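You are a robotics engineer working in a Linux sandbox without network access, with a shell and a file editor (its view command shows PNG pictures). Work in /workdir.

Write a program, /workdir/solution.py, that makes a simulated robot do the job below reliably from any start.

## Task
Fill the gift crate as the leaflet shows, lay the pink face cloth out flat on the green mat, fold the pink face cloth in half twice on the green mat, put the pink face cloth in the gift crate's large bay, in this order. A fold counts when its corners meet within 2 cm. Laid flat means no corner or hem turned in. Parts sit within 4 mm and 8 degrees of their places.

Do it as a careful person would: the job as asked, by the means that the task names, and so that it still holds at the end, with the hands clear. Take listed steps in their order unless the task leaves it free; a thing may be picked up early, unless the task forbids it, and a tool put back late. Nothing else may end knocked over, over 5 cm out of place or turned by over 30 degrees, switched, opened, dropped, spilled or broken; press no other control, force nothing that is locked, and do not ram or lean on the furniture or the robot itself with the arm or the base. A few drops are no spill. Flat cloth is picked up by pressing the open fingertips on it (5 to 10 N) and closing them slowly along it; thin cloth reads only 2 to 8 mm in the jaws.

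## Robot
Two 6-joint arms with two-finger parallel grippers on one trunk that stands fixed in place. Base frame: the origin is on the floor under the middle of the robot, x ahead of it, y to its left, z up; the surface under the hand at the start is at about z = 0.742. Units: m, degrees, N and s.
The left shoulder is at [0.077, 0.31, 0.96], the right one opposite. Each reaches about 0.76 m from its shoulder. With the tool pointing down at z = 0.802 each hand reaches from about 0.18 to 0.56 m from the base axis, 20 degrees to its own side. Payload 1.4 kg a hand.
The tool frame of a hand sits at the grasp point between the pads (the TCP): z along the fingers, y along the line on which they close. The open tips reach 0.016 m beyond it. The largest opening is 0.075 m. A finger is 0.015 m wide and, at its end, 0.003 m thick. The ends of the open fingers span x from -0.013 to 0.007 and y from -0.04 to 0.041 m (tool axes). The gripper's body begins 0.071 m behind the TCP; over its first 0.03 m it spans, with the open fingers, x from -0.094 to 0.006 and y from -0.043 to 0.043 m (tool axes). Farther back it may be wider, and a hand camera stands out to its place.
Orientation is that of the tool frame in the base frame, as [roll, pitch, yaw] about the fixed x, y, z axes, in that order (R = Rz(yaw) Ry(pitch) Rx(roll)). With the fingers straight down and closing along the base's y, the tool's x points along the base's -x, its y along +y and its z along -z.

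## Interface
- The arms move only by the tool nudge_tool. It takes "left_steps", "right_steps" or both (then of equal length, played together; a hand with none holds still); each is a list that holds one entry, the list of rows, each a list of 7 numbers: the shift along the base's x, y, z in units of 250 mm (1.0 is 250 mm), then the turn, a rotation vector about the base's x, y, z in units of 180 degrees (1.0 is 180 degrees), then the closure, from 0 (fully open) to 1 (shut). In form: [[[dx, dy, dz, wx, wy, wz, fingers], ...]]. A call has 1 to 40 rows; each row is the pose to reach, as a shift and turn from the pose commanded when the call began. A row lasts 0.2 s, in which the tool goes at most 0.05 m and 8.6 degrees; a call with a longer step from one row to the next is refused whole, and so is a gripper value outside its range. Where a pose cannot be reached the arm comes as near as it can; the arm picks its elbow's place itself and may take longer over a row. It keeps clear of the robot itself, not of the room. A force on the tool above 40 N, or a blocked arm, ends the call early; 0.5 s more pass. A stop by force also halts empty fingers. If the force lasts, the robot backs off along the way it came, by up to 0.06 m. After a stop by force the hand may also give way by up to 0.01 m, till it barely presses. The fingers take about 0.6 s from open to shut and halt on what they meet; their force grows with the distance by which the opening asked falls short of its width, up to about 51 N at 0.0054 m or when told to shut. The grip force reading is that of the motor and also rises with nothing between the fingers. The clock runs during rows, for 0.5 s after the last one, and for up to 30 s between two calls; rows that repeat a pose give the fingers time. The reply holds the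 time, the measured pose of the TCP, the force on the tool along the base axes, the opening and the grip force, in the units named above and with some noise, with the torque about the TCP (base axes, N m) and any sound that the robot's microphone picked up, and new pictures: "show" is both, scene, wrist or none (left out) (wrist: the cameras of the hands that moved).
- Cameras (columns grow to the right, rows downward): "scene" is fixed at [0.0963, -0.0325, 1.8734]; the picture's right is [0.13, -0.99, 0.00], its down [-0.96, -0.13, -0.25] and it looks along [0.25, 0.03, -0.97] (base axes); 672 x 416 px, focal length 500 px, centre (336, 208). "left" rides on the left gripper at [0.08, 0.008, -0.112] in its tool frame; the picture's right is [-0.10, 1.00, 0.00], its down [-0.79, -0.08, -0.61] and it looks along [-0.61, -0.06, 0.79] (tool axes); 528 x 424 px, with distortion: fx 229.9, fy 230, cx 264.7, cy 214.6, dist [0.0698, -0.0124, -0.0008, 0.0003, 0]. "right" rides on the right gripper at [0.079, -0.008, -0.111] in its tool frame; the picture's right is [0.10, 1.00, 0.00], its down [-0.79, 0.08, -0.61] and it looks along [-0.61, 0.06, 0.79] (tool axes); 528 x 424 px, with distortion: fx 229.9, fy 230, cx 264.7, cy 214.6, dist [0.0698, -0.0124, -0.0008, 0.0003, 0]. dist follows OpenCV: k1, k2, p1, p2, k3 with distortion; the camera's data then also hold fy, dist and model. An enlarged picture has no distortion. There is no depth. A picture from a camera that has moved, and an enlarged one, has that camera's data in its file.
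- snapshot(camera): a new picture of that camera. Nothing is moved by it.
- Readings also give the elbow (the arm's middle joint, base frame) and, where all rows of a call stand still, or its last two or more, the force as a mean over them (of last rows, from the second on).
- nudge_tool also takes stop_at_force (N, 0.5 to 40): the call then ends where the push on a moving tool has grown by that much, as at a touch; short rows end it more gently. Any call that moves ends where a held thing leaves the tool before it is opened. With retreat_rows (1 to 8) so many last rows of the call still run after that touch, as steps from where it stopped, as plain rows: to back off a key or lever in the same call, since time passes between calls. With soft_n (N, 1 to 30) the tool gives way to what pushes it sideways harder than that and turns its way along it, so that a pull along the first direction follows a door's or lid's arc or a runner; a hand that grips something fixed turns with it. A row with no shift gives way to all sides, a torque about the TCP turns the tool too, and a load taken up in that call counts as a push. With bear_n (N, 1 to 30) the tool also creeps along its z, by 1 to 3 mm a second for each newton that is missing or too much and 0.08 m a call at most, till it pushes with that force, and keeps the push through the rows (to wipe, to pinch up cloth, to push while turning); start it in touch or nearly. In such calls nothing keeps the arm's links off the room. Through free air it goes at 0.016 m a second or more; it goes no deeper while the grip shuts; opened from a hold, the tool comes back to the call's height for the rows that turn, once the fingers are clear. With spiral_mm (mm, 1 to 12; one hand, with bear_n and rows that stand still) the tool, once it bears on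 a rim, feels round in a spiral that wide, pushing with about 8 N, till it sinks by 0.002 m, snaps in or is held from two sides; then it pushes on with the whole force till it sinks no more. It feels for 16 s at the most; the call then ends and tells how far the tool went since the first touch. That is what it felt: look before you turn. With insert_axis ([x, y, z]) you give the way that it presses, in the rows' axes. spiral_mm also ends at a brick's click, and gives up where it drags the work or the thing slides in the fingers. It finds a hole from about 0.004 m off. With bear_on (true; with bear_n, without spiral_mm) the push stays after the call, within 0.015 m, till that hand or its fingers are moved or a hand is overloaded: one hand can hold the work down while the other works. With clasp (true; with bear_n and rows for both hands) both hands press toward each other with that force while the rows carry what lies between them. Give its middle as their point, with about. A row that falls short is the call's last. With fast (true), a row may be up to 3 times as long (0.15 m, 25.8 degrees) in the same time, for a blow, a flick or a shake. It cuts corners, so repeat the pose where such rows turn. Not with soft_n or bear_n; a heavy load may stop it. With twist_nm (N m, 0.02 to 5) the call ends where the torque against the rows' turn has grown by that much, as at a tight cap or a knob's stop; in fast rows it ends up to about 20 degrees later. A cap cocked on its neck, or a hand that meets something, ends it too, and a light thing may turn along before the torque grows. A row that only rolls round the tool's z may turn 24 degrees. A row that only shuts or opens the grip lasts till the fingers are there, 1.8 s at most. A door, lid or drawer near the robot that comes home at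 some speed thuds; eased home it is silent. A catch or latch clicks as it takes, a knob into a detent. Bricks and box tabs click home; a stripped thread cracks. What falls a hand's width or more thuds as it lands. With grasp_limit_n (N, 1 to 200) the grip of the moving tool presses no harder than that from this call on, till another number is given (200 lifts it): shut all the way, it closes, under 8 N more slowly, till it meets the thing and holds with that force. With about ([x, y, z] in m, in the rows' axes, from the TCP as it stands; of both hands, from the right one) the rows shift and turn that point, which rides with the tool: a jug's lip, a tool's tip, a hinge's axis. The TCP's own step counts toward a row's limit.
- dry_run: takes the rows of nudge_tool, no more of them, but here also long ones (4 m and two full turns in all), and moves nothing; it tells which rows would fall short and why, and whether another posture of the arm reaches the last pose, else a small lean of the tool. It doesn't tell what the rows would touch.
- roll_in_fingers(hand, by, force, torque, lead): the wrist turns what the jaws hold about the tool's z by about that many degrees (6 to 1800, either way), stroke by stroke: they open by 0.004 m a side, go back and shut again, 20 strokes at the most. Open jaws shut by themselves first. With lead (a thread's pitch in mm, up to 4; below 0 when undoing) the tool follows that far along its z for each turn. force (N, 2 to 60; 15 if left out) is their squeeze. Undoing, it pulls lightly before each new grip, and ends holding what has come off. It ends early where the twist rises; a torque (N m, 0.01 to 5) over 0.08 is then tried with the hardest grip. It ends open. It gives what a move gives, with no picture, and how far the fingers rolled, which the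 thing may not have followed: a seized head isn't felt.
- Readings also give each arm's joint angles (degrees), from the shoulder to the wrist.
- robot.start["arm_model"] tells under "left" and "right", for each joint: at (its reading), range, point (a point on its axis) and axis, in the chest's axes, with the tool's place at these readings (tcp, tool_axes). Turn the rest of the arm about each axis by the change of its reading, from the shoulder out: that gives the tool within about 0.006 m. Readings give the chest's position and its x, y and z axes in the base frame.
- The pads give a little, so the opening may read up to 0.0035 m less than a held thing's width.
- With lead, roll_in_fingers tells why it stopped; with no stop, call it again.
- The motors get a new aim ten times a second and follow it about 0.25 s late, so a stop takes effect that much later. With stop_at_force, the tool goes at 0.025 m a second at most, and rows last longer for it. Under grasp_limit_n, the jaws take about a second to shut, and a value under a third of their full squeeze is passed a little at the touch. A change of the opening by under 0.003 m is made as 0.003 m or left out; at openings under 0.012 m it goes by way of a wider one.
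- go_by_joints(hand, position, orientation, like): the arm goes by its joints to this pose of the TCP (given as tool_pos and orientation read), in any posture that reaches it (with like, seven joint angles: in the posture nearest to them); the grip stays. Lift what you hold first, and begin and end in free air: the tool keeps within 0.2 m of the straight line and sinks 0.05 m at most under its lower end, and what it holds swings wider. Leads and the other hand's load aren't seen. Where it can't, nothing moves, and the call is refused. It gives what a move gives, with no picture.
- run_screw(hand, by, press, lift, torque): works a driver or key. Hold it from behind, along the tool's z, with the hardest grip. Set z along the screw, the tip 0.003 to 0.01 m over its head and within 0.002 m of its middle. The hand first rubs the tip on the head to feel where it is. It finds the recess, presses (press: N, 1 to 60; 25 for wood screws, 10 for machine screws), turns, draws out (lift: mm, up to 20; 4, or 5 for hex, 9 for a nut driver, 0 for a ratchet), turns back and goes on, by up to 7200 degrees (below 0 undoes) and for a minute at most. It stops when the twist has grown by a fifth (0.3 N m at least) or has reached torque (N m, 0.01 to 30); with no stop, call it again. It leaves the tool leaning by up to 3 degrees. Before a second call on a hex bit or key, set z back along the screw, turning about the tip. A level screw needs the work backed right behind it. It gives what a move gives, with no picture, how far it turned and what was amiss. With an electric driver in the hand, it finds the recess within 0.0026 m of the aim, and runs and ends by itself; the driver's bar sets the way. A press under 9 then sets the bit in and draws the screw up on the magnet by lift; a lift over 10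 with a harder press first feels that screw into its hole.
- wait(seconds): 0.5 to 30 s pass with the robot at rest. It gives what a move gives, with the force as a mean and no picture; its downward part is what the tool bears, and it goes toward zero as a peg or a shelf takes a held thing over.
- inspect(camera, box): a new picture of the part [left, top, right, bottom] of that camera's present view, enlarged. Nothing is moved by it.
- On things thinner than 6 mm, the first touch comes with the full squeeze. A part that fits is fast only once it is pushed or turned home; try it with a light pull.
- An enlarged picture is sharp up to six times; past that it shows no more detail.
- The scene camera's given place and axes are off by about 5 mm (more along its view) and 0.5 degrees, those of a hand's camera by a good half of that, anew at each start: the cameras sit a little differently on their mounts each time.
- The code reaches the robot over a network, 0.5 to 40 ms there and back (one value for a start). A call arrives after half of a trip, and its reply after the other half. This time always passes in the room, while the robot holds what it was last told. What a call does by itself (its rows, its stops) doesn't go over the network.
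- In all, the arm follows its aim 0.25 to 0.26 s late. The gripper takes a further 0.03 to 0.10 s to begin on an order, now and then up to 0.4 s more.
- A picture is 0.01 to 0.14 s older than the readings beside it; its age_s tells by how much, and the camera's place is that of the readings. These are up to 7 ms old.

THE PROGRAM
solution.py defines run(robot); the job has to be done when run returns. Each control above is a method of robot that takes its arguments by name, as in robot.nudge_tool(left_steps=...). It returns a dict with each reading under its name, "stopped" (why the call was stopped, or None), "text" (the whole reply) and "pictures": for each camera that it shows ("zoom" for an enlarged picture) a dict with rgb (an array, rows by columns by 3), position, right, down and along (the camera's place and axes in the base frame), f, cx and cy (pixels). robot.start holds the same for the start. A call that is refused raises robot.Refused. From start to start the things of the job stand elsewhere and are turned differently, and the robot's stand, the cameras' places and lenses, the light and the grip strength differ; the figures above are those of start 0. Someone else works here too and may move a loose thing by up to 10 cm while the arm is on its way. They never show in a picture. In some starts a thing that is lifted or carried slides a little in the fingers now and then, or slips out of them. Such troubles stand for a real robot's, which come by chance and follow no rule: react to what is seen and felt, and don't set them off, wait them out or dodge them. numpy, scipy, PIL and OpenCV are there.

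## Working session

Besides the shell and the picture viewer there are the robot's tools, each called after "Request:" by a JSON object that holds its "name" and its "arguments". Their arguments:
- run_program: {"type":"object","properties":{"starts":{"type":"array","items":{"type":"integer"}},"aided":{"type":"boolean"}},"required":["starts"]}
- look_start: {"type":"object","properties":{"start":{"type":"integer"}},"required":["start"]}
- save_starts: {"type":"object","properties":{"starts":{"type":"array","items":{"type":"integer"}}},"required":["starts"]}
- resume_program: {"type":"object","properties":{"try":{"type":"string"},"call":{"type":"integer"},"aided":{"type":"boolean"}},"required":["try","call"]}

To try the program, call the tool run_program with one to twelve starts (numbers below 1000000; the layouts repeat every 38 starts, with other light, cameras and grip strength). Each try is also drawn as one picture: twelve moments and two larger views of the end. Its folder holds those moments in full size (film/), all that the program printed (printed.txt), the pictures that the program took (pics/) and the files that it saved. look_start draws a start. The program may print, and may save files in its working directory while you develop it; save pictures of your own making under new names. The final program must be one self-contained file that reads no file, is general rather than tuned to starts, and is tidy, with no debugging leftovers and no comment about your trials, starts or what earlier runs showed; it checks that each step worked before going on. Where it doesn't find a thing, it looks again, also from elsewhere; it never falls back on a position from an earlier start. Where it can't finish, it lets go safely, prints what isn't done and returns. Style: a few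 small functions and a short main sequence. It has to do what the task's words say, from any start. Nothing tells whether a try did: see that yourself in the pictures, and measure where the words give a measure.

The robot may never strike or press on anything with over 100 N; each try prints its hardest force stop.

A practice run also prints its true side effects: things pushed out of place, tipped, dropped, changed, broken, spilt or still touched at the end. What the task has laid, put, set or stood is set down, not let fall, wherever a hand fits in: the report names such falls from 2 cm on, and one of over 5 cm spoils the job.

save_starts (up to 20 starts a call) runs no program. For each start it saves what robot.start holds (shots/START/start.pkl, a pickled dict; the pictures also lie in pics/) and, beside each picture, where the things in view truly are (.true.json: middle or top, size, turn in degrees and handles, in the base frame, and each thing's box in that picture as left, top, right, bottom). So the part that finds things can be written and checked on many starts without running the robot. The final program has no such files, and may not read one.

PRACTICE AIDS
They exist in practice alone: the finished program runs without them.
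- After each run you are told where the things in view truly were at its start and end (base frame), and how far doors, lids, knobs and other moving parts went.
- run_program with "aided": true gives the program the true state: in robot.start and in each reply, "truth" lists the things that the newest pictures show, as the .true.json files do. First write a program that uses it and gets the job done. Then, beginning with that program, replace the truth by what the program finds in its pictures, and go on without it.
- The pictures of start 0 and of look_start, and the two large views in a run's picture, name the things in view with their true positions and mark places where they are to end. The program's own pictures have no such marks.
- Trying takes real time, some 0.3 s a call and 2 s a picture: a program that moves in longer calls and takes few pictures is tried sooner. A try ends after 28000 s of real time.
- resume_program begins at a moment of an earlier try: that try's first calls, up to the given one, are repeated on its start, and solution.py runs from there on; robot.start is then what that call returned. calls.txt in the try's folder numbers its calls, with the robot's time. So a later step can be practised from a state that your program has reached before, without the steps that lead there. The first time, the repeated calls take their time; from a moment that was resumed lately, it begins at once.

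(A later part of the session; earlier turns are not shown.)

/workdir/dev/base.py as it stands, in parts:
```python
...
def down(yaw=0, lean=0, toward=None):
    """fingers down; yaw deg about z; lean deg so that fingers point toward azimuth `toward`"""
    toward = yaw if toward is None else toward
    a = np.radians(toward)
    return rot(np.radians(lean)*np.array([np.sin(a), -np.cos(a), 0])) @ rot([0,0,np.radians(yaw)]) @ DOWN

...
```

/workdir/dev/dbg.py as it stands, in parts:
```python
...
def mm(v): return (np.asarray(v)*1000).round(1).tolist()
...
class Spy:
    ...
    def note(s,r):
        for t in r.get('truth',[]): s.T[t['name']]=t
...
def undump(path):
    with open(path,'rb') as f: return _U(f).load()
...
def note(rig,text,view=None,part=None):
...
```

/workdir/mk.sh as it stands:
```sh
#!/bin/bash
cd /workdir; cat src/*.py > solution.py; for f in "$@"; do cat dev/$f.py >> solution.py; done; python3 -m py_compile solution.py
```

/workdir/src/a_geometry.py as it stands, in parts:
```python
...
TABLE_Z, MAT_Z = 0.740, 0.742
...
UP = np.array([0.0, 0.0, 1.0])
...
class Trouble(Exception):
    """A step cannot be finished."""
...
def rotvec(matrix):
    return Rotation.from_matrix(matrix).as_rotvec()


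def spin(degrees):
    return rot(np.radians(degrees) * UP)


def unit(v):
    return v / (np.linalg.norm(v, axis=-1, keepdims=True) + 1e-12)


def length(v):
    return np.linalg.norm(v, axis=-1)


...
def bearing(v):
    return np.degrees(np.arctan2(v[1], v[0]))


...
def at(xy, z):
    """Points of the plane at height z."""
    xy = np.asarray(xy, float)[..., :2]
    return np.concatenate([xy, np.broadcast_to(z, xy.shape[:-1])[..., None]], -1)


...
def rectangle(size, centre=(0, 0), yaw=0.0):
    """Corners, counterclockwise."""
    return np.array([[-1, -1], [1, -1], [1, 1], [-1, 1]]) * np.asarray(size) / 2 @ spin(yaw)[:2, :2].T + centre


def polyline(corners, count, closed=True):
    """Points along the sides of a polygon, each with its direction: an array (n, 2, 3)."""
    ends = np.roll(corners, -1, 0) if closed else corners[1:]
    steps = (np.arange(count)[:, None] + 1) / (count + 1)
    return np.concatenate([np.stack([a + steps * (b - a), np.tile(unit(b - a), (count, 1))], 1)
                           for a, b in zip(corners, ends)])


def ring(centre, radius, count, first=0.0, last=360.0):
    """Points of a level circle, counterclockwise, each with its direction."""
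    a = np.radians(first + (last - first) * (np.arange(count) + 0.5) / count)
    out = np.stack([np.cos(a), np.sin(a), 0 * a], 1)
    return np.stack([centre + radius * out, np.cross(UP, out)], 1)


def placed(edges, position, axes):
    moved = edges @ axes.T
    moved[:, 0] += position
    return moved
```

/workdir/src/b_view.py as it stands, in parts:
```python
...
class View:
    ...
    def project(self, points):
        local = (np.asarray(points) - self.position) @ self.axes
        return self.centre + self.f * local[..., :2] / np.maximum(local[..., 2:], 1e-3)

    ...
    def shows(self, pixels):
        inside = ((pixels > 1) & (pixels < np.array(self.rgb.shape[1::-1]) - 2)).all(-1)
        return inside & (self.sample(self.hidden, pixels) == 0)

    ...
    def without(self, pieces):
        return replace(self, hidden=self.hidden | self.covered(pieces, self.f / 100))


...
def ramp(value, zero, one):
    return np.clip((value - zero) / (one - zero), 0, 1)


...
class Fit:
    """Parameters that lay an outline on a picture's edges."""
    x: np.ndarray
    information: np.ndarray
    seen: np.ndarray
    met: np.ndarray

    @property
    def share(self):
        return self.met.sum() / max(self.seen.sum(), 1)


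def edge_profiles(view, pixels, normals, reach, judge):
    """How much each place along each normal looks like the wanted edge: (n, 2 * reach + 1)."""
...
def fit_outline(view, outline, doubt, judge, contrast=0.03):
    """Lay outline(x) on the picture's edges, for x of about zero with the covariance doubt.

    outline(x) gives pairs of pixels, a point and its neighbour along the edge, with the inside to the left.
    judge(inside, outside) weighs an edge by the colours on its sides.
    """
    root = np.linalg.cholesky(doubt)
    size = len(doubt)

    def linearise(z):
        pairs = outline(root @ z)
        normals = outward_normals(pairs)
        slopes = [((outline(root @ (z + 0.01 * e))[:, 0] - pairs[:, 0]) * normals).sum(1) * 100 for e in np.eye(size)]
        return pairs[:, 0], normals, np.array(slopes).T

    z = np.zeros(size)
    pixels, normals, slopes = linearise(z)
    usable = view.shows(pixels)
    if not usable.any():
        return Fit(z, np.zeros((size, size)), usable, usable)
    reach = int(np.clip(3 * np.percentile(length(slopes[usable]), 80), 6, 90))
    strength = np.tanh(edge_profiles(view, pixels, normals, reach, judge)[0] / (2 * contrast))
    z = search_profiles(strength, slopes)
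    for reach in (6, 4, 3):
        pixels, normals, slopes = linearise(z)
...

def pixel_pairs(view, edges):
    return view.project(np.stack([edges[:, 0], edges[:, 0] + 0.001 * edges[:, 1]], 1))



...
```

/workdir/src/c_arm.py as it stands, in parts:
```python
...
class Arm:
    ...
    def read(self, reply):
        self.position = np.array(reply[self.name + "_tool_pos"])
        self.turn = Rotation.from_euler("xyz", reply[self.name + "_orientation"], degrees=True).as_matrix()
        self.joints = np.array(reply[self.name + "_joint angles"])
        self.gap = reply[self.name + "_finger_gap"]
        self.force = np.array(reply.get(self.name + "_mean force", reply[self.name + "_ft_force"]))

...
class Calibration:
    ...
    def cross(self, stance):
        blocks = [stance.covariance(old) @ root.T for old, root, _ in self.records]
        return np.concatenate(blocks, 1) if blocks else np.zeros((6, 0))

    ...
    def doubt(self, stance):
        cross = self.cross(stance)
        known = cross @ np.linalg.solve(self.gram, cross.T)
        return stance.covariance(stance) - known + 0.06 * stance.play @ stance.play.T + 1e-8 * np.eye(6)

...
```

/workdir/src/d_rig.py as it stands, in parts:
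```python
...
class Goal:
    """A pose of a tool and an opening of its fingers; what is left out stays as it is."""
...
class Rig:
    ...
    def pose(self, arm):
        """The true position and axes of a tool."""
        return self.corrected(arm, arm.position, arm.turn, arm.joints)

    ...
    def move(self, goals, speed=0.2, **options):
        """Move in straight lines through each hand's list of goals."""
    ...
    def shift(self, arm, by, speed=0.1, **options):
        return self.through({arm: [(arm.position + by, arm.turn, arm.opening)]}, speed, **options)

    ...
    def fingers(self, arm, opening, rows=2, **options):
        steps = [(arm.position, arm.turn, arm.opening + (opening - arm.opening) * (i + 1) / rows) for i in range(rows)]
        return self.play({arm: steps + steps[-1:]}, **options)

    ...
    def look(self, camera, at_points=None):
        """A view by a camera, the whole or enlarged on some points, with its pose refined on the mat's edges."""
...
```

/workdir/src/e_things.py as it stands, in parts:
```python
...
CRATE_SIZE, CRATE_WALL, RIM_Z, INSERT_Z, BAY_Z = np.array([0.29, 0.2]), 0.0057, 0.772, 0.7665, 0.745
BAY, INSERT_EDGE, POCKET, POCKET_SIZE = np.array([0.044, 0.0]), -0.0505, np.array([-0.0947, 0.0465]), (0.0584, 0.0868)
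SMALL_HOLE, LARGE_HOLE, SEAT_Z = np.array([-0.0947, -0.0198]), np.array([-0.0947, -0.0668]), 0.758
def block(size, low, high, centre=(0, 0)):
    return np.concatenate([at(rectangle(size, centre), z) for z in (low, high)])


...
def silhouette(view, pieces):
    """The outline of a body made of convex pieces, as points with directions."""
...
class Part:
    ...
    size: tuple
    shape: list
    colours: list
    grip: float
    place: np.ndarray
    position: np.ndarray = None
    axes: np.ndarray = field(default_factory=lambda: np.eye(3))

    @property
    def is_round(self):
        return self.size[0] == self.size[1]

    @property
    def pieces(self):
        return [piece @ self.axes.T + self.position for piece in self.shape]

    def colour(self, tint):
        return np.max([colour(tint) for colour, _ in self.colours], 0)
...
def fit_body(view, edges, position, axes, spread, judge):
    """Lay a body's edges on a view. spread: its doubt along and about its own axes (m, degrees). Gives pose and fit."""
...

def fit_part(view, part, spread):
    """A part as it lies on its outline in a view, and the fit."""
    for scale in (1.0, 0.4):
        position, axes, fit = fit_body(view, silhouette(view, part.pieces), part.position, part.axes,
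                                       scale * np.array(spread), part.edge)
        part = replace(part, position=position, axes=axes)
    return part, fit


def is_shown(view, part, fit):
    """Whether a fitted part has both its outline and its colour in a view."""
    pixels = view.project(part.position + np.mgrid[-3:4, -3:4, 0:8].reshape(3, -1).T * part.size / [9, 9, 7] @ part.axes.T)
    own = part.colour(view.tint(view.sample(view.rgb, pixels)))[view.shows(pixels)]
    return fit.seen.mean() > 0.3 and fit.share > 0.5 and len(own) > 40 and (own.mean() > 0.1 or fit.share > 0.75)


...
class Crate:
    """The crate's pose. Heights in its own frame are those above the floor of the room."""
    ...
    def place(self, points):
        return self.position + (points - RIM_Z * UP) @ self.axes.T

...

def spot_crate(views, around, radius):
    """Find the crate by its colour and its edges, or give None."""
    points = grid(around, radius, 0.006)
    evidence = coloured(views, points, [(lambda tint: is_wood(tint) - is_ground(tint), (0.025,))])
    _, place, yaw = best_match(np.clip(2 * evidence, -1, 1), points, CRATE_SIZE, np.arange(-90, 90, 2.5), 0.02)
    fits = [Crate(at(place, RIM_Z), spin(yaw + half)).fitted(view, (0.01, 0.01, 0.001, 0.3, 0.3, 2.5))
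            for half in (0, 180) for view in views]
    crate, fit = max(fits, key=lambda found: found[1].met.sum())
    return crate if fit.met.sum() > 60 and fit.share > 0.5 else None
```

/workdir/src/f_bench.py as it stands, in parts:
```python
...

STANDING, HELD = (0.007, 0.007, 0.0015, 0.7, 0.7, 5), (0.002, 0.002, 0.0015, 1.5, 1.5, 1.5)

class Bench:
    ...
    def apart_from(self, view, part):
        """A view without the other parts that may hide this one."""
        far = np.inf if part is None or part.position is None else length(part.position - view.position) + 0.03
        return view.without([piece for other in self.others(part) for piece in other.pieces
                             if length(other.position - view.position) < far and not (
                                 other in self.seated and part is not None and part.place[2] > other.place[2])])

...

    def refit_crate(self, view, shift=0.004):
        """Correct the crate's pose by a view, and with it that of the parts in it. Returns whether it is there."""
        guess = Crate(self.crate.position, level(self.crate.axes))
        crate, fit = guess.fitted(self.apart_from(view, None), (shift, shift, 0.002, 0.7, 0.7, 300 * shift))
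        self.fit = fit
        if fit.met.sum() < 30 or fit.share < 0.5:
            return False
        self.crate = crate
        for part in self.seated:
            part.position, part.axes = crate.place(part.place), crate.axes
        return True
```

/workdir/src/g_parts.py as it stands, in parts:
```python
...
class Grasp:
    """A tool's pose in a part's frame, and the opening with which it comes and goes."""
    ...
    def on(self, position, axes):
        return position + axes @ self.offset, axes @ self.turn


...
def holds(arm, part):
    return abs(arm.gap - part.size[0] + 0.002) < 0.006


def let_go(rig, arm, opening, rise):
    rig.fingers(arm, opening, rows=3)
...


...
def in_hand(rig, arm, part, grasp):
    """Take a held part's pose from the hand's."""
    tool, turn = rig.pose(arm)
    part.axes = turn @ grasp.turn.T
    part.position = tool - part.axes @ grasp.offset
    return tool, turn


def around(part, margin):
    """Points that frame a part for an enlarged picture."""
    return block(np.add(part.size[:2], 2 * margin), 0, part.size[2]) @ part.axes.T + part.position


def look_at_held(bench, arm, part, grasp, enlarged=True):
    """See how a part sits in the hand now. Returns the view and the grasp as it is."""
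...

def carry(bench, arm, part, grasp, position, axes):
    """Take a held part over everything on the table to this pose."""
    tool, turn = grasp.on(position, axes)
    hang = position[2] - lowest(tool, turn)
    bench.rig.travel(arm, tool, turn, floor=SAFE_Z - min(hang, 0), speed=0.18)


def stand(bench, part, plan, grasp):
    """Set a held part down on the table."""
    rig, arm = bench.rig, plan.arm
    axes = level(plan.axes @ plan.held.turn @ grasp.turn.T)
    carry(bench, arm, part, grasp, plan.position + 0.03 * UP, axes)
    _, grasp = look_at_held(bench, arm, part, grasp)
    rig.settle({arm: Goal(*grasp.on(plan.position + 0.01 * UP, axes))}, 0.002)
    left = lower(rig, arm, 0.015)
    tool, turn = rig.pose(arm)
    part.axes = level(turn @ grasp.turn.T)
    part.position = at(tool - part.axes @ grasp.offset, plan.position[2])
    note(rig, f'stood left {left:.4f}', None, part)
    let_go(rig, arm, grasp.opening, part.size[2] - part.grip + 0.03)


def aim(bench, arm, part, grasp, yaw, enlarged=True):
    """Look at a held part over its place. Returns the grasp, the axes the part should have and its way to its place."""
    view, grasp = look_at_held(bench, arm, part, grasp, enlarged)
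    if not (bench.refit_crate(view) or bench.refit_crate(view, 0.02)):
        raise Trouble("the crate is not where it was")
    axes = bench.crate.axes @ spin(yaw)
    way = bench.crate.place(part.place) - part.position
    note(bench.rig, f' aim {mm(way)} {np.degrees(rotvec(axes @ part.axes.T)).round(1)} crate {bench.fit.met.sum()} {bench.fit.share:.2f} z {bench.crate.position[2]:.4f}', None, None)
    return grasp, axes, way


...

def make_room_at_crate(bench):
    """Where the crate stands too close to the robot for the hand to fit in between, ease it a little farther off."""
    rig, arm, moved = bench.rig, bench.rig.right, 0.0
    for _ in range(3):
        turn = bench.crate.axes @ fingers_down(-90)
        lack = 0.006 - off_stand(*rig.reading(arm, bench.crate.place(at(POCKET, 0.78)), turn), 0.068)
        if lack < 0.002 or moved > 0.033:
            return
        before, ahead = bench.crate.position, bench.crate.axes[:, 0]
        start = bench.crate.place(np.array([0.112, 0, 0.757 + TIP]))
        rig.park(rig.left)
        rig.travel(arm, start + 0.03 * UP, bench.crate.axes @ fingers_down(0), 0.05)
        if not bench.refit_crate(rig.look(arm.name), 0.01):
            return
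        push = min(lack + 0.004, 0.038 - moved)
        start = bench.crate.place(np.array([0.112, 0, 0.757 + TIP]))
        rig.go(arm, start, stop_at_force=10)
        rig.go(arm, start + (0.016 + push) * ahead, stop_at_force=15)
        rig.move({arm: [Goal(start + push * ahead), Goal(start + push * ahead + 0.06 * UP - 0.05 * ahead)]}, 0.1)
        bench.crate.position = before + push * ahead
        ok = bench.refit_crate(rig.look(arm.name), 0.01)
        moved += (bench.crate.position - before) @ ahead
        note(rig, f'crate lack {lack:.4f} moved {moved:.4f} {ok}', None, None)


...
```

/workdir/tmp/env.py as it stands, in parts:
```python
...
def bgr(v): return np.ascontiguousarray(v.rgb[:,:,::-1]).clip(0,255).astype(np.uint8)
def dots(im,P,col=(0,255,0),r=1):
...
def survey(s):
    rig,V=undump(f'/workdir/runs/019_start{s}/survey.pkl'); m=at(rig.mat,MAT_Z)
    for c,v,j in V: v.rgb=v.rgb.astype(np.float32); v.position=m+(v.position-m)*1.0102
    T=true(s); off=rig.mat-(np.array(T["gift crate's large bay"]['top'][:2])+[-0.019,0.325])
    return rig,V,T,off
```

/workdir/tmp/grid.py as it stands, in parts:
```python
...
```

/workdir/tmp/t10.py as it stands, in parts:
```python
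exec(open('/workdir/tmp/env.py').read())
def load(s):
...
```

View /workdir/tmp/a.png

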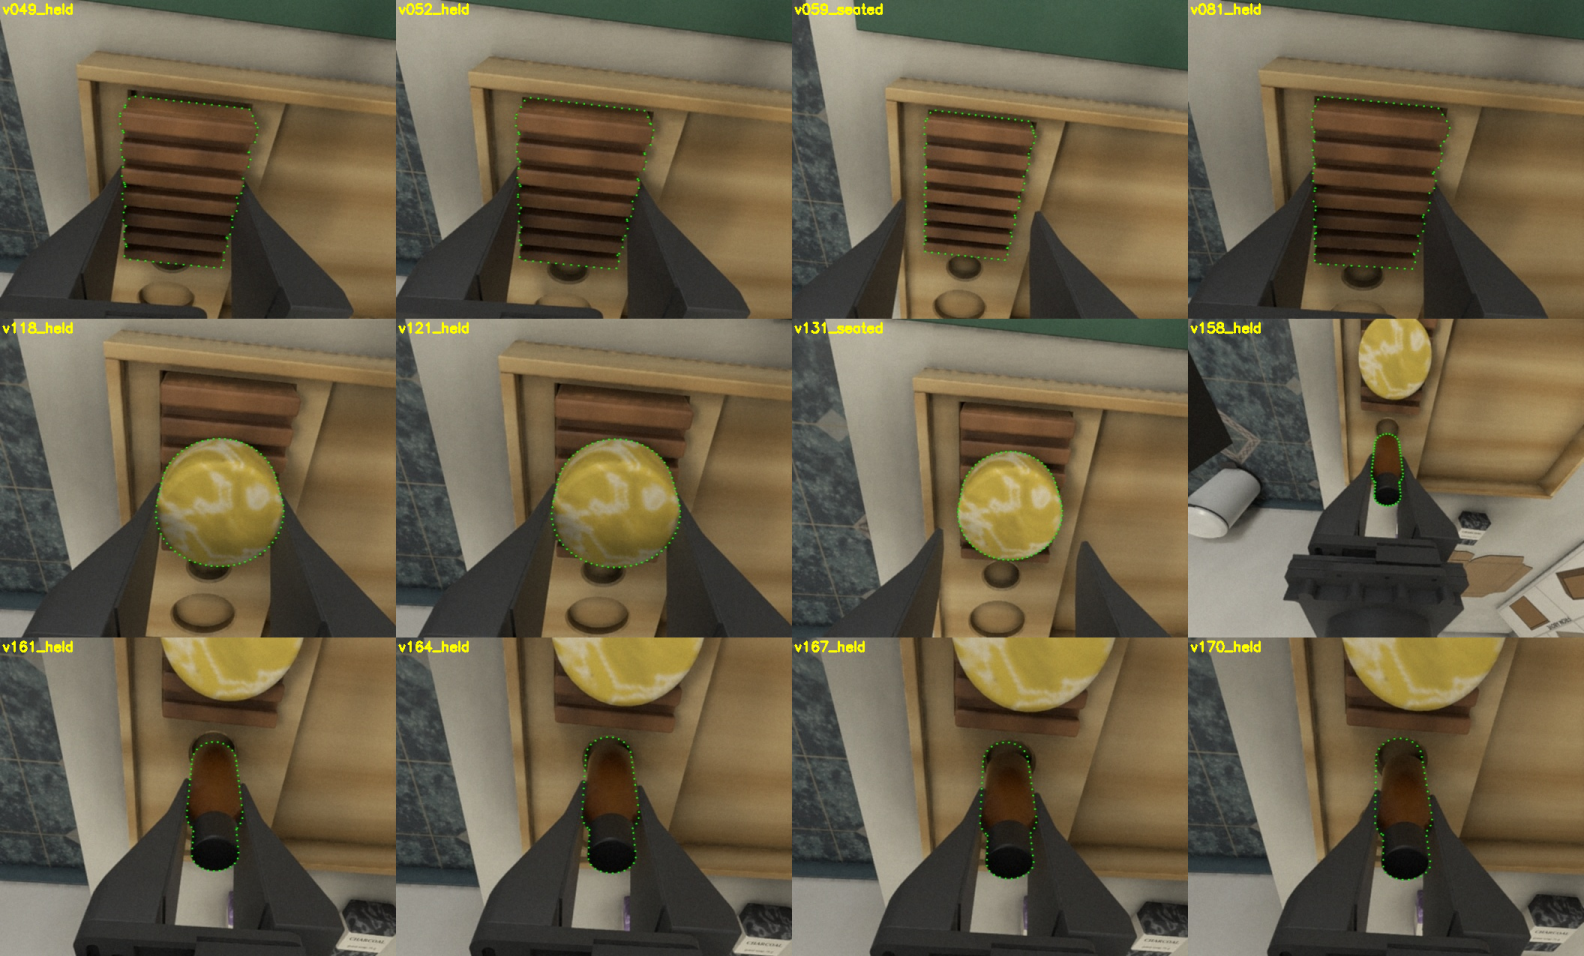

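```bash
cd /workdir && tmp/L 5 'PLAN|seated|in\?|TEXT|down|hover' 200 120 | tail -n +21 | head -30; echo; tmp/L 6 'PLAN|seated|TEXT|stood' 60 120; grep -n -i -E "stop|force" runs/024_start5/calls.txt | head -5
```

```text
135   171 hover True [-0.2, -0.2, -0.4] err [0.8, -0.0, 0.4] tilt 0 fit 1.0/0.93
139   176 down [-0.1, 0.7, 2.6]
148   189 PLAN bath oil vial right 0.0158 at [306.6, -424.2, 756.8] yaw -30->-90 lean 0 gap 0.048
152   198 hover True [0.4, 1.7, -0.5] err [0.8, -0.1, -0.5] tilt 0 fit 1.0/0.95
154   202 down [1.6, -0.0, 0.5]
176   222  in? -0.0122 f [ 0.92 -0.48  4.07]
  TEXT 192 nudge_tool stopped in row 1 (right hand): the force on the tool passed its limit at 54 N (the readings are fr
194   235  in? -0.0148 f [-2.82  2.27 15.91]
  TEXT 210 nudge_tool stopped in row 1 (right hand): the force on the tool passed its limit at 55 N (the readings are fr
212   248  in? -0.0093 f [-1.09 -0.9   4.66]
224   256  in? -0.0149 f [-2.76  1.02  5.52]
231   262 seated? False [-0.8, 2.9, 23.9] tilt 0.3 askew 0.0 err [-1.0, 33.2, 39.7] tilt 79 fit 1.0/0.46
231   262 PLAN bath oil vial right 0.0159 at [307.6, -427.2, 755.8] yaw -60->-90 lean 0 gap 0.048
234   265 hover False [0.0, 0.0, 0.0] err [-1.0, 33.2, 39.7] tilt 79 fit 1.0/0.25
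252   304 PLAN bath oil vial right 0.0160 at [307.6, -427.2, 755.8] yaw -30->-90 lean 0 gap 0.048
255   310 hover False [0.0, 0.0, 0.0] err [6.5, -0.6, 1.0] tilt 79 fit 1.0/0.33

 30    48 PLAN soap dish left 0.0077 at [280.0, 60.0, 742.0] yaw -61->-121 lean 0 gap 0.075
 45    85 stood left 0.0061 fit 0.7/0.97
 47    88 PLAN soap dish right 0.0113 at [250.4, -150.7, 757.8] yaw 59->88 lean 0 gap 0.075
 76   124 seated? True [0.2, 2.1, 5.8] tilt 4.8 askew 0.2 err [-4.1, 5.1, 4.7] tilt 0 fit 1.0/0.67
 76   124 PLAN soap dish right 0.0128 at [255.6, -149.9, 756.5] yaw 88->89 lean 0 gap 0.075
107   149 seated? True [0.6, 0.5, 3.6] tilt 4.1 askew 0.6 err [-5.6, 7.0, 3.8] tilt 0 fit 1.0/0.81
107   149 PLAN soap dish right 0.0166 at [254.9, -145.7, 757.7] yaw 88->89 lean 0 gap 0.075
136   174 seated? True [0.0, 0.2, 4.4] tilt 4.9 askew 0.6 err [-5.6, 7.8, 5.1] tilt 0 fit 1.0/0.76
136   174 PLAN soap dish right 0.0171 at [255.2, -145.4, 758.2] yaw 90->89 lean 0 gap 0.075
180   209 seated? True [-0.3, 1.0, 2.5] tilt 3.0 askew 0.1 err [-5.5, 7.9, 2.7] tilt 0 fit 1.0/0.79
180   209 PLAN round soap left 0.0112 at [250.0, 0.0, 742.0] yaw -15->-90 lean 10 gap 0.075
195   236 stood left 0.0057 fit 0.7/0.98
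197   240 PLAN round soap right 0.0080 at [255.8, -146.6, 780.8] yaw 105->89 lean 0 gap 0.075
223   274 seated? True [0.6, -0.6, 1.2] tilt 1.1 askew 0.0 err [-5.8, 5.7, 1.7] tilt 0 fit 1.0/0.94
223   274 PLAN bath oil vial left 0.0170 at [250.0, 0.0, 742.0] yaw 15->-60 lean 10 gap 0.048
241   302 stood left 0.0077 fit 0.4/0.98
243   306 PLAN bath oil vial right 0.0148 at [253.4, -213.7, 757.7] yaw 60->-91 lean 0 gap 0.048
329   384 seated? True [-0.2, 5.3, 3.1] tilt 1.7 askew 0.0 err [-7.8, 6.8, -1.6] tilt 0 fit 0.9/0.87
329   384 PLAN bath oil vial right 0.0107 at [251.5, -218.2, 753.3] yaw 74->-92 lean 0 gap 0.048
356   422 seated? True [0.7, -0.1, 3.6] tilt 5.8 askew 0.0 err [-6.6, 2.9, -0.8] tilt 0 fit 1.0/0.79
356   422 PLAN bath oil vial right 0.0138 at [252.2, -219.0, 753.7] yaw -92->-92 lean 0 gap 0.048
389   451 seated? True [-0.6, 0.3, 1.9] tilt 0.9 askew 0.0 err [-7.2, 4.6, -0.9] tilt 0 fit 1.0/0.85
389   451 PLAN salt jar left 0.0179 at [250.0, 0.0, 742.0] yaw 15->-45 lean 0 gap 0.066
403   473 stood left 0.0092 fit 0.6/0.99
405   476 PLAN salt jar right 0.0173 at [251.2, -264.0, 755.5] yaw 60->89 lean 0 gap 0.066
435   511 seated? True [0.1, 5.0, 0.3] tilt 2.3 askew 0.0 err [-7.6, 4.9, -0.1] tilt 0 fit 0.8/0.82
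435   511 PLAN salt jar right 0.0171 at [252.9, -269.3, 757.7] yaw 88->89 lean 0 gap 0.066
465   538 seated? True [0.5, 7.5, -0.1] tilt 2.1 askew 0.0 err [-8.5, 4.4, 0.2] tilt 0 fit 0.8/0.78
465   538 PLAN salt jar right 0.0172 at [251.7, -272.3, 758.3] yaw -61->89 lean 0 gap 0.066
  TEXT 473 nudge_tool stopped in row 5 (right hand): the held thing left the tool; the commanded pose is now the measure
```

```bash
cd /workdir && python3 - <<'E'
s=open('src/b_view.py').read()
a=s.index('    z = np.zeros(size)\n    pixels, normals'); b=s.index('def pixel_pairs')
s=s[:a]+'''    def refined(z):
        for reach in (6, 4, 3):
            pixels, normals, slopes = linearise(z)
            strength, seen = edge_profiles(view, pixels, normals, reach, judge)
            peak = (strength * (1 - 0.4 * np.linspace(-1, 1, 2 * reach + 1) ** 2))[:, 1:-1].argmax(1) + 1
            before, best, after = (strength[np.arange(len(peak)), peak + k] for k in (-1, 0, 1))
            offset = peak - reach + np.clip((after - before) / (4 * best - 2 * (after + before) + 1e-9), -1, 1)
            trust = ramp(best, 0.4 * contrast, contrast) * (best >= 0.9 * np.maximum(before, after))
            step = np.zeros(size)
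            for _ in range(6):
                miss = offset - slopes @ step
                weight = trust / (1 + (miss / (reach / 4)) ** 2) ** 2
                information = slopes.T @ (weight[:, None] * slopes) / 2
                step = np.linalg.solve(information + np.eye(size), slopes.T @ (weight * offset) / 2 - z)
            z = z + step
        score = (trust / (1 + miss ** 2)).sum() / max(seen.sum(), 1) - 0.003 * z @ z
        return Fit(root @ z, inverse.T @ information @ inverse, seen, seen & (trust > 0.5) & (abs(miss) < 1.5), score)

    pixels, normals, slopes = linearise(np.zeros(size))
    usable = view.shows(pixels)
    if not usable.any():
        return Fit(np.zeros(size), np.zeros((size, size)), usable, usable, 0.0)
    reach = int(np.clip(3 * np.percentile(length(slopes[usable]), 80), 6, 90))
    strength = np.tanh(edge_profiles(view, pixels, normals, reach, judge)[0] / (2 * contrast))
    starts = [np.zeros(size)] + [search_profiles(strength, slopes, spread) for spread in (0.7, 1.3)]
    return max(map(refined, starts), key=lambda fit: fit.score * fit.seen.sum() ** 0.5)


def search_profiles(strength, slopes, spread):
    """The parameters (in standard deviations) under which most points lie on edges, by a narrowing random search."""
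    random = np.random.default_rng(0)
    count, size = slopes.shape
    reach = strength.shape[1] // 2
    live = strength.max(1) > 0.2
    if live.sum() < 3:
        return np.zeros(size)
    every = 1 + live.sum() // 200
    strength, slopes = strength[live][::every], slopes[live][::every]
    tries = random.normal(size=(3000, size)) * spread
    for blur in np.geomspace(max(reach * spread / 8, 1.2), 0.8, 8):
        wide = ndimage.gaussian_filter1d(ndimage.maximum_filter1d(strength, 2 * int(blur) + 1), blur / 2)
        wide[:, [0, -1]] = 0
        index = np.clip(np.rint(tries @ slopes.T).astype(int) + reach, 0, 2 * reach)
        score = wide[np.arange(len(wide)), index].sum(1) - 0.004 * len(wide) * (tries ** 2).sum(1)
        best = tries[np.argsort(-score)[:100]]
        jitter = np.linalg.inv(np.eye(size) * 4 + slopes.T @ slopes / len(slopes) * size / blur ** 2)
        tries = np.concatenate([best, np.repeat(best, 14, 0) + random.multivariate_normal(np.zeros(size), jitter, 1400)])
    return best[0]


def pixel_pairs(view, edges):
    return view.project(np.stack([edges[:, 0], edges[:, 0] + 0.001 * edges[:, 1]], 1))


def outward_normals(pairs):
    return unit(pairs[:, 1] - pairs[:, 0])[:, ::-1] * [-1, 1]

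'''
s=s.replace('''    root = np.linalg.cholesky(doubt)
    size = len(doubt)
''','''    root, size = np.linalg.cholesky(doubt), len(doubt)
    inverse = np.linalg.inv(root)
''')
s=s.replace('''    met: np.ndarray

''','''    met: np.ndarray
    score: float

''')
open('src/b_view.py','w').write(s)

s=open('src/e_things.py').read()
a=s.index('    @property\n    def edges(self):'); b=s.index('def spot_crate')
s=s[:a]+'''    def edges(self, view):
        """The edges that a view can show, each with its lighter face to the left."""
        def facing(edges):
            """Those whose wall, to their left, is turned to the camera."""
            return edges[(np.cross(UP, edges[:, 1]) * unit(eye - edges[:, 0])).sum(1) > 0.12]

        def hollow(z):
            return np.r_[polyline(at(rectangle(POCKET_SIZE, POCKET), z), 24), ring(at(SMALL_HOLE, z), 0.0129, 28),
                         ring(at(LARGE_HOLE, z), 0.0221, 44)]

        eye, inner, turned = (view.position - self.place(np.zeros(3))) @ self.axes, CRATE_SIZE - 2 * CRATE_WALL, [[1], [-1]]
        rims = hollow(INSERT_Z) * turned
        rims[96:, 0, 2] -= 0.0013
        within = np.r_[rims, facing(hollow(SEAT_Z)),
                       polyline(at([[INSERT_EDGE, -0.09], [INSERT_EDGE, 0.09]], INSERT_Z), 40, False)]
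        at_rim = within[:, 0] + (eye - within[:, 0]) * (RIM_Z - within[:, 0, 2:]) / (eye[2] - within[:, 0, 2:])
        edges = np.r_[within[(abs(at_rim[:, :2]) < inner / 2 - 0.002).all(1)],
                      polyline(at(rectangle(CRATE_SIZE), RIM_Z), 40), polyline(at(rectangle(inner)[::-1], RIM_Z), 40),
                      facing(polyline(at(rectangle(CRATE_SIZE), TABLE_Z), 40) * turned) * turned]
        return placed(edges, self.place(np.zeros(3)), self.axes)

    def fitted(self, view, spread):
        """The crate as it lies on a view's edges, and the fit."""
        position, axes, fit = fit_body(view, self.edges(view), self.position, self.axes, spread, crate_edge)
        return Crate(position, axes), fit


'''+s[b:]
open('src/e_things.py','w').write(s)
E
cat > tmp/t14.py <<'E'
exec(open('/workdir/tmp/env.py').read()); import time
ims=[]
for s in (5,6):
  rig,(bench,)=undump(f'runs/024_start{s}/filled.pkl'); yaw0=bearing(bench.crate.axes[:,0]); out=[]
  for f in sorted(glob.glob(f'runs/024_start{s}/v*.pkl')):
    v,p,mat,T,poses=undump(f); v.rgb=v.rgb.astype(np.float32); n=int(f[-7:-4])
    if 'gift crate' not in T or length(p.position[:2]-bench.crate.place(p.place)[:2])>0.03 or length(v.position-p.position)>0.3: continue
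    tc=np.array(T['gift crate']['centre']); tp=np.array(T[p.name]['centre']); c=p.position+p.axes[:,2]*p.size[2]/2
    guess=Crate(at(c+tc-tp+np.random.default_rng(n).normal(size=3)*0.003,RIM_Z),spin(yaw0))
    hide=p.pieces+[q for o in bench.parts[:[o.name for o in bench.parts].index(p.name)] for q in replace(o,position=guess.place(o.place),axes=guess.axes).pieces]
    t=time.time(); cr,fit=guess.fitted(v.without(hide),(0.004,0.004,0.002,0.7,0.7,1.2)); dt=time.time()-t
    rel=(c-cr.position)@cr.axes-((tp-tc-0.016*UP)@spin(T['gift crate']['yaw']+90))
    if p.name!='bath oil vial' or v.f<260: out.append(f'{n}:{p.name[-4:]} f{v.f:.0f} {mm(rel)} {fit.met.sum()} {fit.share:.2f}')
    if (s,n) in((5,40),(5,81),(5,118),(5,158),(5,164),(6,76)):
        im=bgr(v); E=v.project(cr.edges(v)[:,0]) if len(cr.edges(v))==len(fit.met) else v.project(placed(placed(guess.edges(v),-guess.position@guess.axes,guess.axes.T),cr.position,cr.axes)[:,0]); dots(im,E[fit.met],(0,255,0)); dots(im,E[fit.seen&~fit.met],(0,0,255)); ims.append(im)
  print(s,dt); print(*[' | '.join(out[i:i+3]) for i in range(0,min(len(out),45),3)],sep='\n')
montage(ims,3,'tmp/a.png')
E
python3 tmp/t14.py
```

```text
5 0.09950900077819824
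40:dish f241 [0.2, -0.9, 0.9] 207 0.77 | 43:dish f398 [0.7, 0.2, 1.1] 123 0.80 | 46:dish f396 [0.2, 0.0, 1.1] 118 0.86
49:dish f396 [1.0, -0.3, 1.3] 103 0.88 | 52:dish f398 [0.6, -1.2, 0.9] 95 0.93 | 55:dish f401 [0.6, -1.2, 1.0] 92 0.93
59:dish f395 [0.5, -1.7, 1.5] 160 0.84 | 62:dish f241 [0.7, 1.8, 3.9] 311 0.87 | 69:dish f241 [0.2, -1.3, 1.1] 214 0.79
72:dish f404 [1.2, -0.9, 1.0] 118 0.77 | 75:dish f400 [0.4, -1.0, 1.4] 121 0.82 | 78:dish f403 [1.1, -1.2, 1.1] 114 0.88
81:dish f404 [0.9, -0.7, 1.8] 93 0.87 | 85:dish f400 [0.4, -0.1, 3.7] 141 0.81 | 112:soap f241 [0.4, -0.4, 0.7] 222 0.79
115:soap f457 [0.6, -0.9, 1.2] 152 0.81 | 118:soap f458 [0.6, -1.0, 0.7] 139 0.90 | 121:soap f460 [0.8, -0.6, 1.0] 155 0.95
124:soap f458 [0.6, -0.5, 1.0] 155 0.95 | 127:soap f462 [1.4, -0.6, 1.9] 144 0.79 | 131:soap f449 [1.1, -0.1, 1.6] 173 0.84
158:vial f241 [1.5, -0.4, -0.4] 167 0.83 | 234:vial f241 [1.5, -1.5, 41.6] 136 0.44
6 0.0876779556274414
57:dish f241 [0.7, -1.0, 2.9] 155 0.90 | 60:dish f383 [0.6, -0.8, 1.6] 122 0.88 | 63:dish f385 [0.6, -0.7, 1.3] 122 0.90
66:dish f385 [0.7, 0.0, 0.9] 108 0.88 | 69:dish f384 [1.4, 2.0, 2.2] 78 0.77 | 72:dish f379 [0.1, 0.7, 2.8] 83 0.81
76:dish f386 [0.4, -0.8, 6.3] 109 0.89 | 79:dish f241 [0.1, -0.1, 5.9] 166 0.93 | 85:dish f241 [0.1, -0.4, 2.2] 164 0.93
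88:dish f382 [0.6, -0.6, 1.9] 126 0.90 | 91:dish f386 [-0.2, -0.4, 1.3] 119 0.88 | 94:dish f387 [0.1, 0.3, 1.1] 107 0.84
97:dish f386 [0.6, 0.2, 1.0] 118 0.87 | 100:dish f387 [0.4, 2.5, 2.3] 84 0.77 | 103:dish f387 [0.3, 1.3, 2.5] 91 0.86
107:dish f372 [-0.2, -0.7, 4.1] 116 0.94 | 110:dish f241 [0.2, -1.0, 6.1] 160 0.91 | 117:dish f241 [0.8, -0.5, 2.6] 161 0.90
120:dish f393 [1.1, -0.3, 1.5] 123 0.89 | 123:dish f391 [0.8, -0.9, 1.1] 117 0.88 | 126:dish f394 [0.5, 0.3, 1.1] 118 0.88
129:dish f396 [0.5, 1.2, 2.5] 91 0.88 | 132:dish f395 [0.5, 1.1, 1.7] 90 0.87 | 136:dish f381 [0.5, -0.1, 4.9] 117 0.91
139:dish f241 [0.4, 0.0, 5.8] 163 0.92 | 146:dish f241 [0.1, -1.1, 4.2] 157 0.92 | 149:dish f384 [0.4, -0.7, 1.2] 126 0.89
152:dish f387 [0.8, -0.5, 1.5] 96 0.87 | 155:dish f388 [0.0, -1.0, 1.9] 121 0.90 | 158:dish f389 [-0.1, -0.8, 1.2] 121 0.89
161:dish f390 [1.0, 2.2, 0.8] 100 0.77 | 164:dish f387 [0.3, 1.0, 1.5] 79 0.75 | 167:dish f394 [1.1, 1.7, 0.5] 103 0.76
170:dish f388 [0.6, 0.5, 1.3] 116 0.86 | 173:dish f392 [0.5, 0.8, 0.8] 107 0.79 | 176:dish f392 [0.8, 1.9, 1.7] 95 0.89
180:dish f391 [0.0, 1.0, 3.0] 112 0.90 | 207:soap f241 [0.9, -0.4, 1.5] 148 0.95 | 210:soap f447 [0.8, 0.4, 1.7] 84 0.90
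213:soap f450 [0.9, 0.1, 1.2] 80 0.91 | 216:soap f447 [0.8, -0.3, 0.9] 106 0.90 | 219:soap f449 [1.3, 0.1, 1.4] 81 0.93
223:soap f463 [1.0, 0.1, 1.2] 109 0.91 | 253:vial f241 [1.0, -0.2, 0.2] 176 0.87 | 332:vial f241 [1.6, 1.2, -2.3] 284 0.90
```

View /workdir/tmp/a.png

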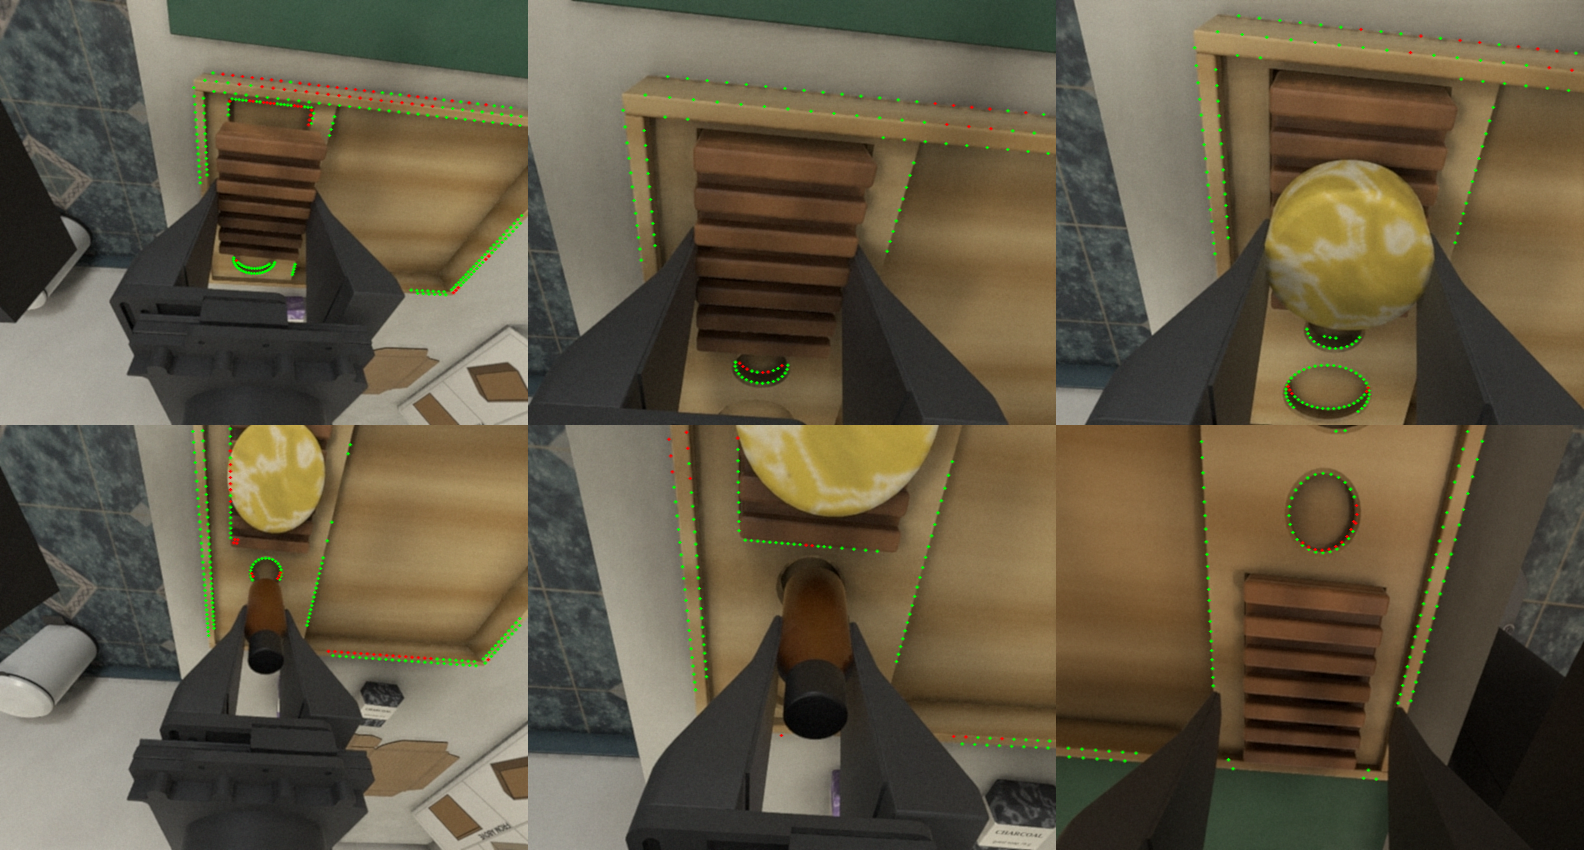

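```bash
cd /workdir; tmp/L 6 . 400 200 | tail -8; tail -8 runs/024_start6/calls.txt; ls runs/024_start6/film; cd runs/024_start6;  python3 /workdir/tmp/grid.py 3 0.8 v465_seated.jpg v468_hover.jpg film/$(ls film | tail -2 | head -1)
```

```text
461   534  aim [0.3, -8.5, -1.3] [-0.  -0.2  0.2] crate 38 0.55 z 0.7711
461   534  in? -0.0013 f [-2.04 -0.44  3.19]
465   538 seated? True [0.5, 7.5, -0.1] tilt 2.1 askew 0.0 err [-8.5, 4.4, 0.2] tilt 0 fit 0.8/0.78
465   538 PLAN salt jar right 0.0172 at [251.7, -272.3, 758.3] yaw -61->89 lean 0 gap 0.066
468   546 hover True [-0.7, 0.3, 0.8] err [-9.0, 4.6, 1.0] tilt 0 fit 0.8/0.67
471   550 down [2.1, -0.5, 2.5]
  TEXT 473 nudge_tool stopped in row 5 (right hand): the held thing left the tool; the commanded pose is now the measured one
STATE filled call 476
469 547.4 s nudge_tool
470 548.1 s nudge_tool
471 550.2 s nudge_tool
472 552.1 s nudge_tool
473 553.7 s nudge_tool
474 554.7 s wait
475 554.7 s inspect
476 557.3 s nudge_tool
00_0s.png
01_25s.png
02_65s.png
03_87s.png
04_114s.png
05_144s.png
06_178s.png
07_230s.png
08_296s.png
09_369s.png
10_459s.png
11_557s.png
```

View /workdir/tmp/a.png

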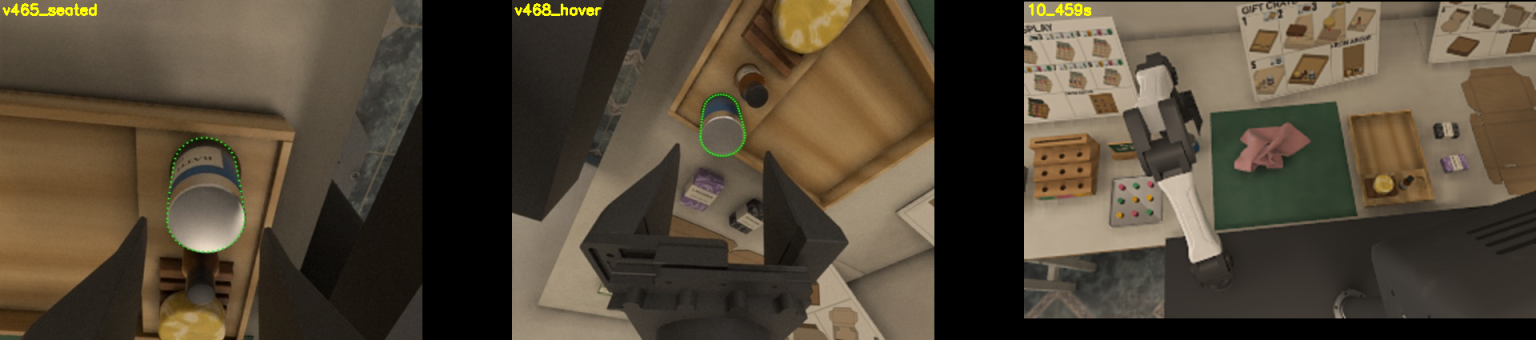

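```bash
cd /workdir && python3 - <<'E'
s=open('src/e_things.py').read()
s=s.replace('''def fit_part(view, part, spread):
    """A part as it lies on its outline in a view, and the fit."""
    for scale in (1.0, 0.4):
        position, axes, fit = fit_body(view, silhouette(view, part.pieces), part.position, part.axes,
                                       scale * np.array(spread), part.edge)
''','''def fit_part(view, part, spread, above=-1.0):
    """A part as it lies on its outline in a view, leaving out its foot up to a height, and the fit."""
    for scale in (1.0, 0.4):
        edges = silhouette(view, part.pieces)
        position, axes, fit = fit_body(view, edges[(edges[:, 0] - part.position) @ part.axes[:, 2] > above],
                                       part.position, part.axes, scale * np.array(spread), part.edge)
''')
open('src/e_things.py','w').write(s)

s=open('src/f_bench.py').read()
s=s.replace("STANDING, HELD = (0.007, 0.007, 0.0015, 0.7, 0.7, 5), (0.002, 0.002, 0.0015, 1.5, 1.5, 1.5)",
"""STANDING = np.array([0.007, 0.007, 0.0015, 0.7, 0.7, 5])  # doubts about a pose: m along and degrees about its axes
LOOSE, FIXED = np.array([0.003, 0.003, 0.003, 3, 3, 3]), np.array([0.0002, 0.0002, 0.0002, 0.1, 0.1, 0.1])""")
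s=s.replace("if fit.met.sum() < 30 or fit.share < 0.5:","if fit.met.sum() < 50 or fit.share < 0.6:")
s=s.replace('''    def refit_crate(''','''    def has_left(self, view, part, spread):
        """Whether a part's outline, its foot aside, lies clearly better elsewhere than within this doubt."""
        view, foot = self.apart_from(view, part), 0.011 * (part.place[2] < INSERT_Z)
        (here, near), (there, free) = (fit_part(view, part, doubt, foot) for doubt in (spread, LOOSE))
        part.fit = near
        note(self.rig, f'  left? {near.score:.2f} {free.score:.2f} {mm(there.position - here.position)} {np.degrees(rotvec(there.axes @ here.axes.T)).round(1)}', view, here)
        return near.share < 0.4 or (free.score > near.score + 0.15 and length(there.position - here.position) > 0.0012)

    def refit_crate(''')
open('src/f_bench.py','w').write(s)

s=open('src/g_parts.py').read()
a=s.index('def around('); b=s.index('def carry(')
s=s[:a]+'''def look_at_held(bench, arm, part, grasp, enlarged=False):
    """A view of a held part, which gets the pose that this grasp gives it."""
    in_hand(bench.rig, arm, part, grasp)
    frame = block(np.add(part.size[:2], 0.03), 0, part.size[2]) @ part.axes.T + part.position
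    view = bench.rig.look(arm.name, frame if enlarged else None)
    if not holds(arm, part):
        raise Trouble(f"the {part.name} slipped out of the fingers")
    in_hand(bench.rig, arm, part, grasp)
    return view


def measured_hold(bench, arm, part, grasp):
    """The grasp as an enlarged picture shows it."""
    view = bench.apart_from(look_at_held(bench, arm, part, grasp, enlarged=True), part)
    spread = LOOSE * [1, 1, 1, 1, 1, 0.01 if part.is_round else 1]
    found, fit = fit_part(view, part, spread)
    if fit.share < 0.8:
        found, fit = max((found, fit), fit_part(view, part, 3 * spread), key=lambda pair: pair[1].score)
    if is_shown(view, found, fit):
        part.position, part.axes = found.position, found.axes
    tool, turn = bench.rig.pose(arm)
    new = Grasp(part.axes.T @ (tool - part.position), part.axes.T @ turn, grasp.opening)
    part.fit = fit
    note(bench.rig, f'held {mm(new.offset - grasp.offset)} {np.degrees(rotvec(new.turn @ grasp.turn.T)).round(1)}', view, part)
    return new


'''+s[b:]
s=s.replace('''    part.position = tool - part.axes @ grasp.offset
    return tool, turn
''','''    part.position = tool - part.axes @ grasp.offset
''')
s=s.replace("    _, grasp = look_at_held(bench, arm, part, grasp)\n","    grasp = measured_hold(bench, arm, part, grasp)\n")
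a=s.index('def aim('); b=s.index('def make_room_at_crate')
s=s[:a]+'''def aim(bench, arm, part, grasp):
    """Look at a held part over its place. Returns its way there, or None if it has slid in the fingers."""
    view = look_at_held(bench, arm, part, grasp)
    if not (bench.refit_crate(view, 0.003) or bench.refit_crate(view, 0.02)):
        raise Trouble("the crate is not where it was")
    way = bench.crate.place(part.place) - part.position
    note(bench.rig, f' aim {mm(way)} crate {bench.fit.met.sum()} {bench.fit.share:.2f} z {bench.crate.position[2]:.4f} f {arm.force.round(0)}', None, None)
    return None if bench.has_left(view, part, FIXED) else way


def lower_in(bench, arm, part, grasp, yaw):
    """Lower a held part into its place, correcting by sight on the way down. Returns whether it is home."""
    rig, depth = bench.rig, max(INSERT_Z - part.place[2], 0)
    for height in (0.02, 0.006, 0.003, 0.003, 0.003, 0.003):
        axes = bench.crate.axes @ spin(yaw) if height > 0.003 else part.axes
        tool, turn = grasp.on(bench.crate.place(part.place) + (depth + height) * UP, axes)
        rig.move({arm: [Goal(tool + max(height, 0.005) * UP, turn), Goal(tool)]}, 0.1,
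                 **({"stop_at_force": 12} if height < 0.02 else {}))
        way = aim(bench, arm, part, grasp)
        if way is None:
            return False
        if -way[2] < depth + 0.007 and length(way[:2]) < (0.0007 if depth else 0.0015):
            break
    for _ in range(3):
        before = way[2]
        rig.shift(arm, way * [0.5, 0.5, 1] - 0.001 * UP, stop_at_force=10)
        way = aim(bench, arm, part, grasp)
        if way is None or way[2] > -0.001 or way[2] < before + 0.001:
            break
    return way is not None and way[2] > -0.004 and length(way[:2]) < 0.003


def insert(bench, part, plan, grasp):
    """Put a held part in its place in the crate."""
    rig, arm = bench.rig, plan.arm
    yaw = bearing((plan.axes @ plan.held.turn @ grasp.turn.T)[:, 0]) - bearing(bench.crate.axes[:, 0])
    yaw = yaw if part.is_round else 180 * round(yaw / 180)
    for _ in range(4):
        carry(bench, arm, part, grasp, bench.crate.place(part.place + [0.09, 0, 0.05]), bench.crate.axes @ spin(yaw))
        grasp = measured_hold(bench, arm, part, grasp)
        if lower_in(bench, arm, part, grasp, yaw):
            break
    let_go(rig, arm, min(grasp.opening, part.size[0] + 0.01), part.size[2] - part.grip + 0.03)


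def is_seated(bench, arm, part):
    """Whether the hand's camera shows a part in its place."""
    view = bench.rig.look(arm.name)
    bench.refit_crate(view)
    part.position, part.axes = bench.crate.place(part.place), bench.crate.axes
    return not bench.has_left(view, part, (0.001, 0.001, 0.0007, 0.5, 0.5, 1))


'''+s[b:]
open('src/g_parts.py','w').write(s)
E
./mk.sh dbg p1; python3 - <<'E'
exec(open('/workdir/tmp/env.py').read())
v,p,mat,T,poses=undump('/workdir/runs/024_start5/v164.pkl'); rig,(bench,)=undump('/workdir/runs/024_start5/filled.pkl')
print([o.name for o in bench.parts],p.name, bench.crate.position,[o.position for o in bench.parts])
m=v.without(bench.parts[0].pieces).hidden; print(m.dtype,m.max(),m.mean(),v.hidden.mean())
E
```

```text
['soap dish', 'round soap', 'bath oil vial', 'salt jar'] bath oil vial [ 0.4023 -0.4075  0.7695] [array([ 0.3078, -0.3609,  0.7547]), array([ 0.3078, -0.3606,  0.7777]), array([ 0.3135, -0.4577,  0.7409]), array([0.5594, 0.2165, 0.741 ])]
uint8 1 0.3686675579322638 0.2672192513368984
```

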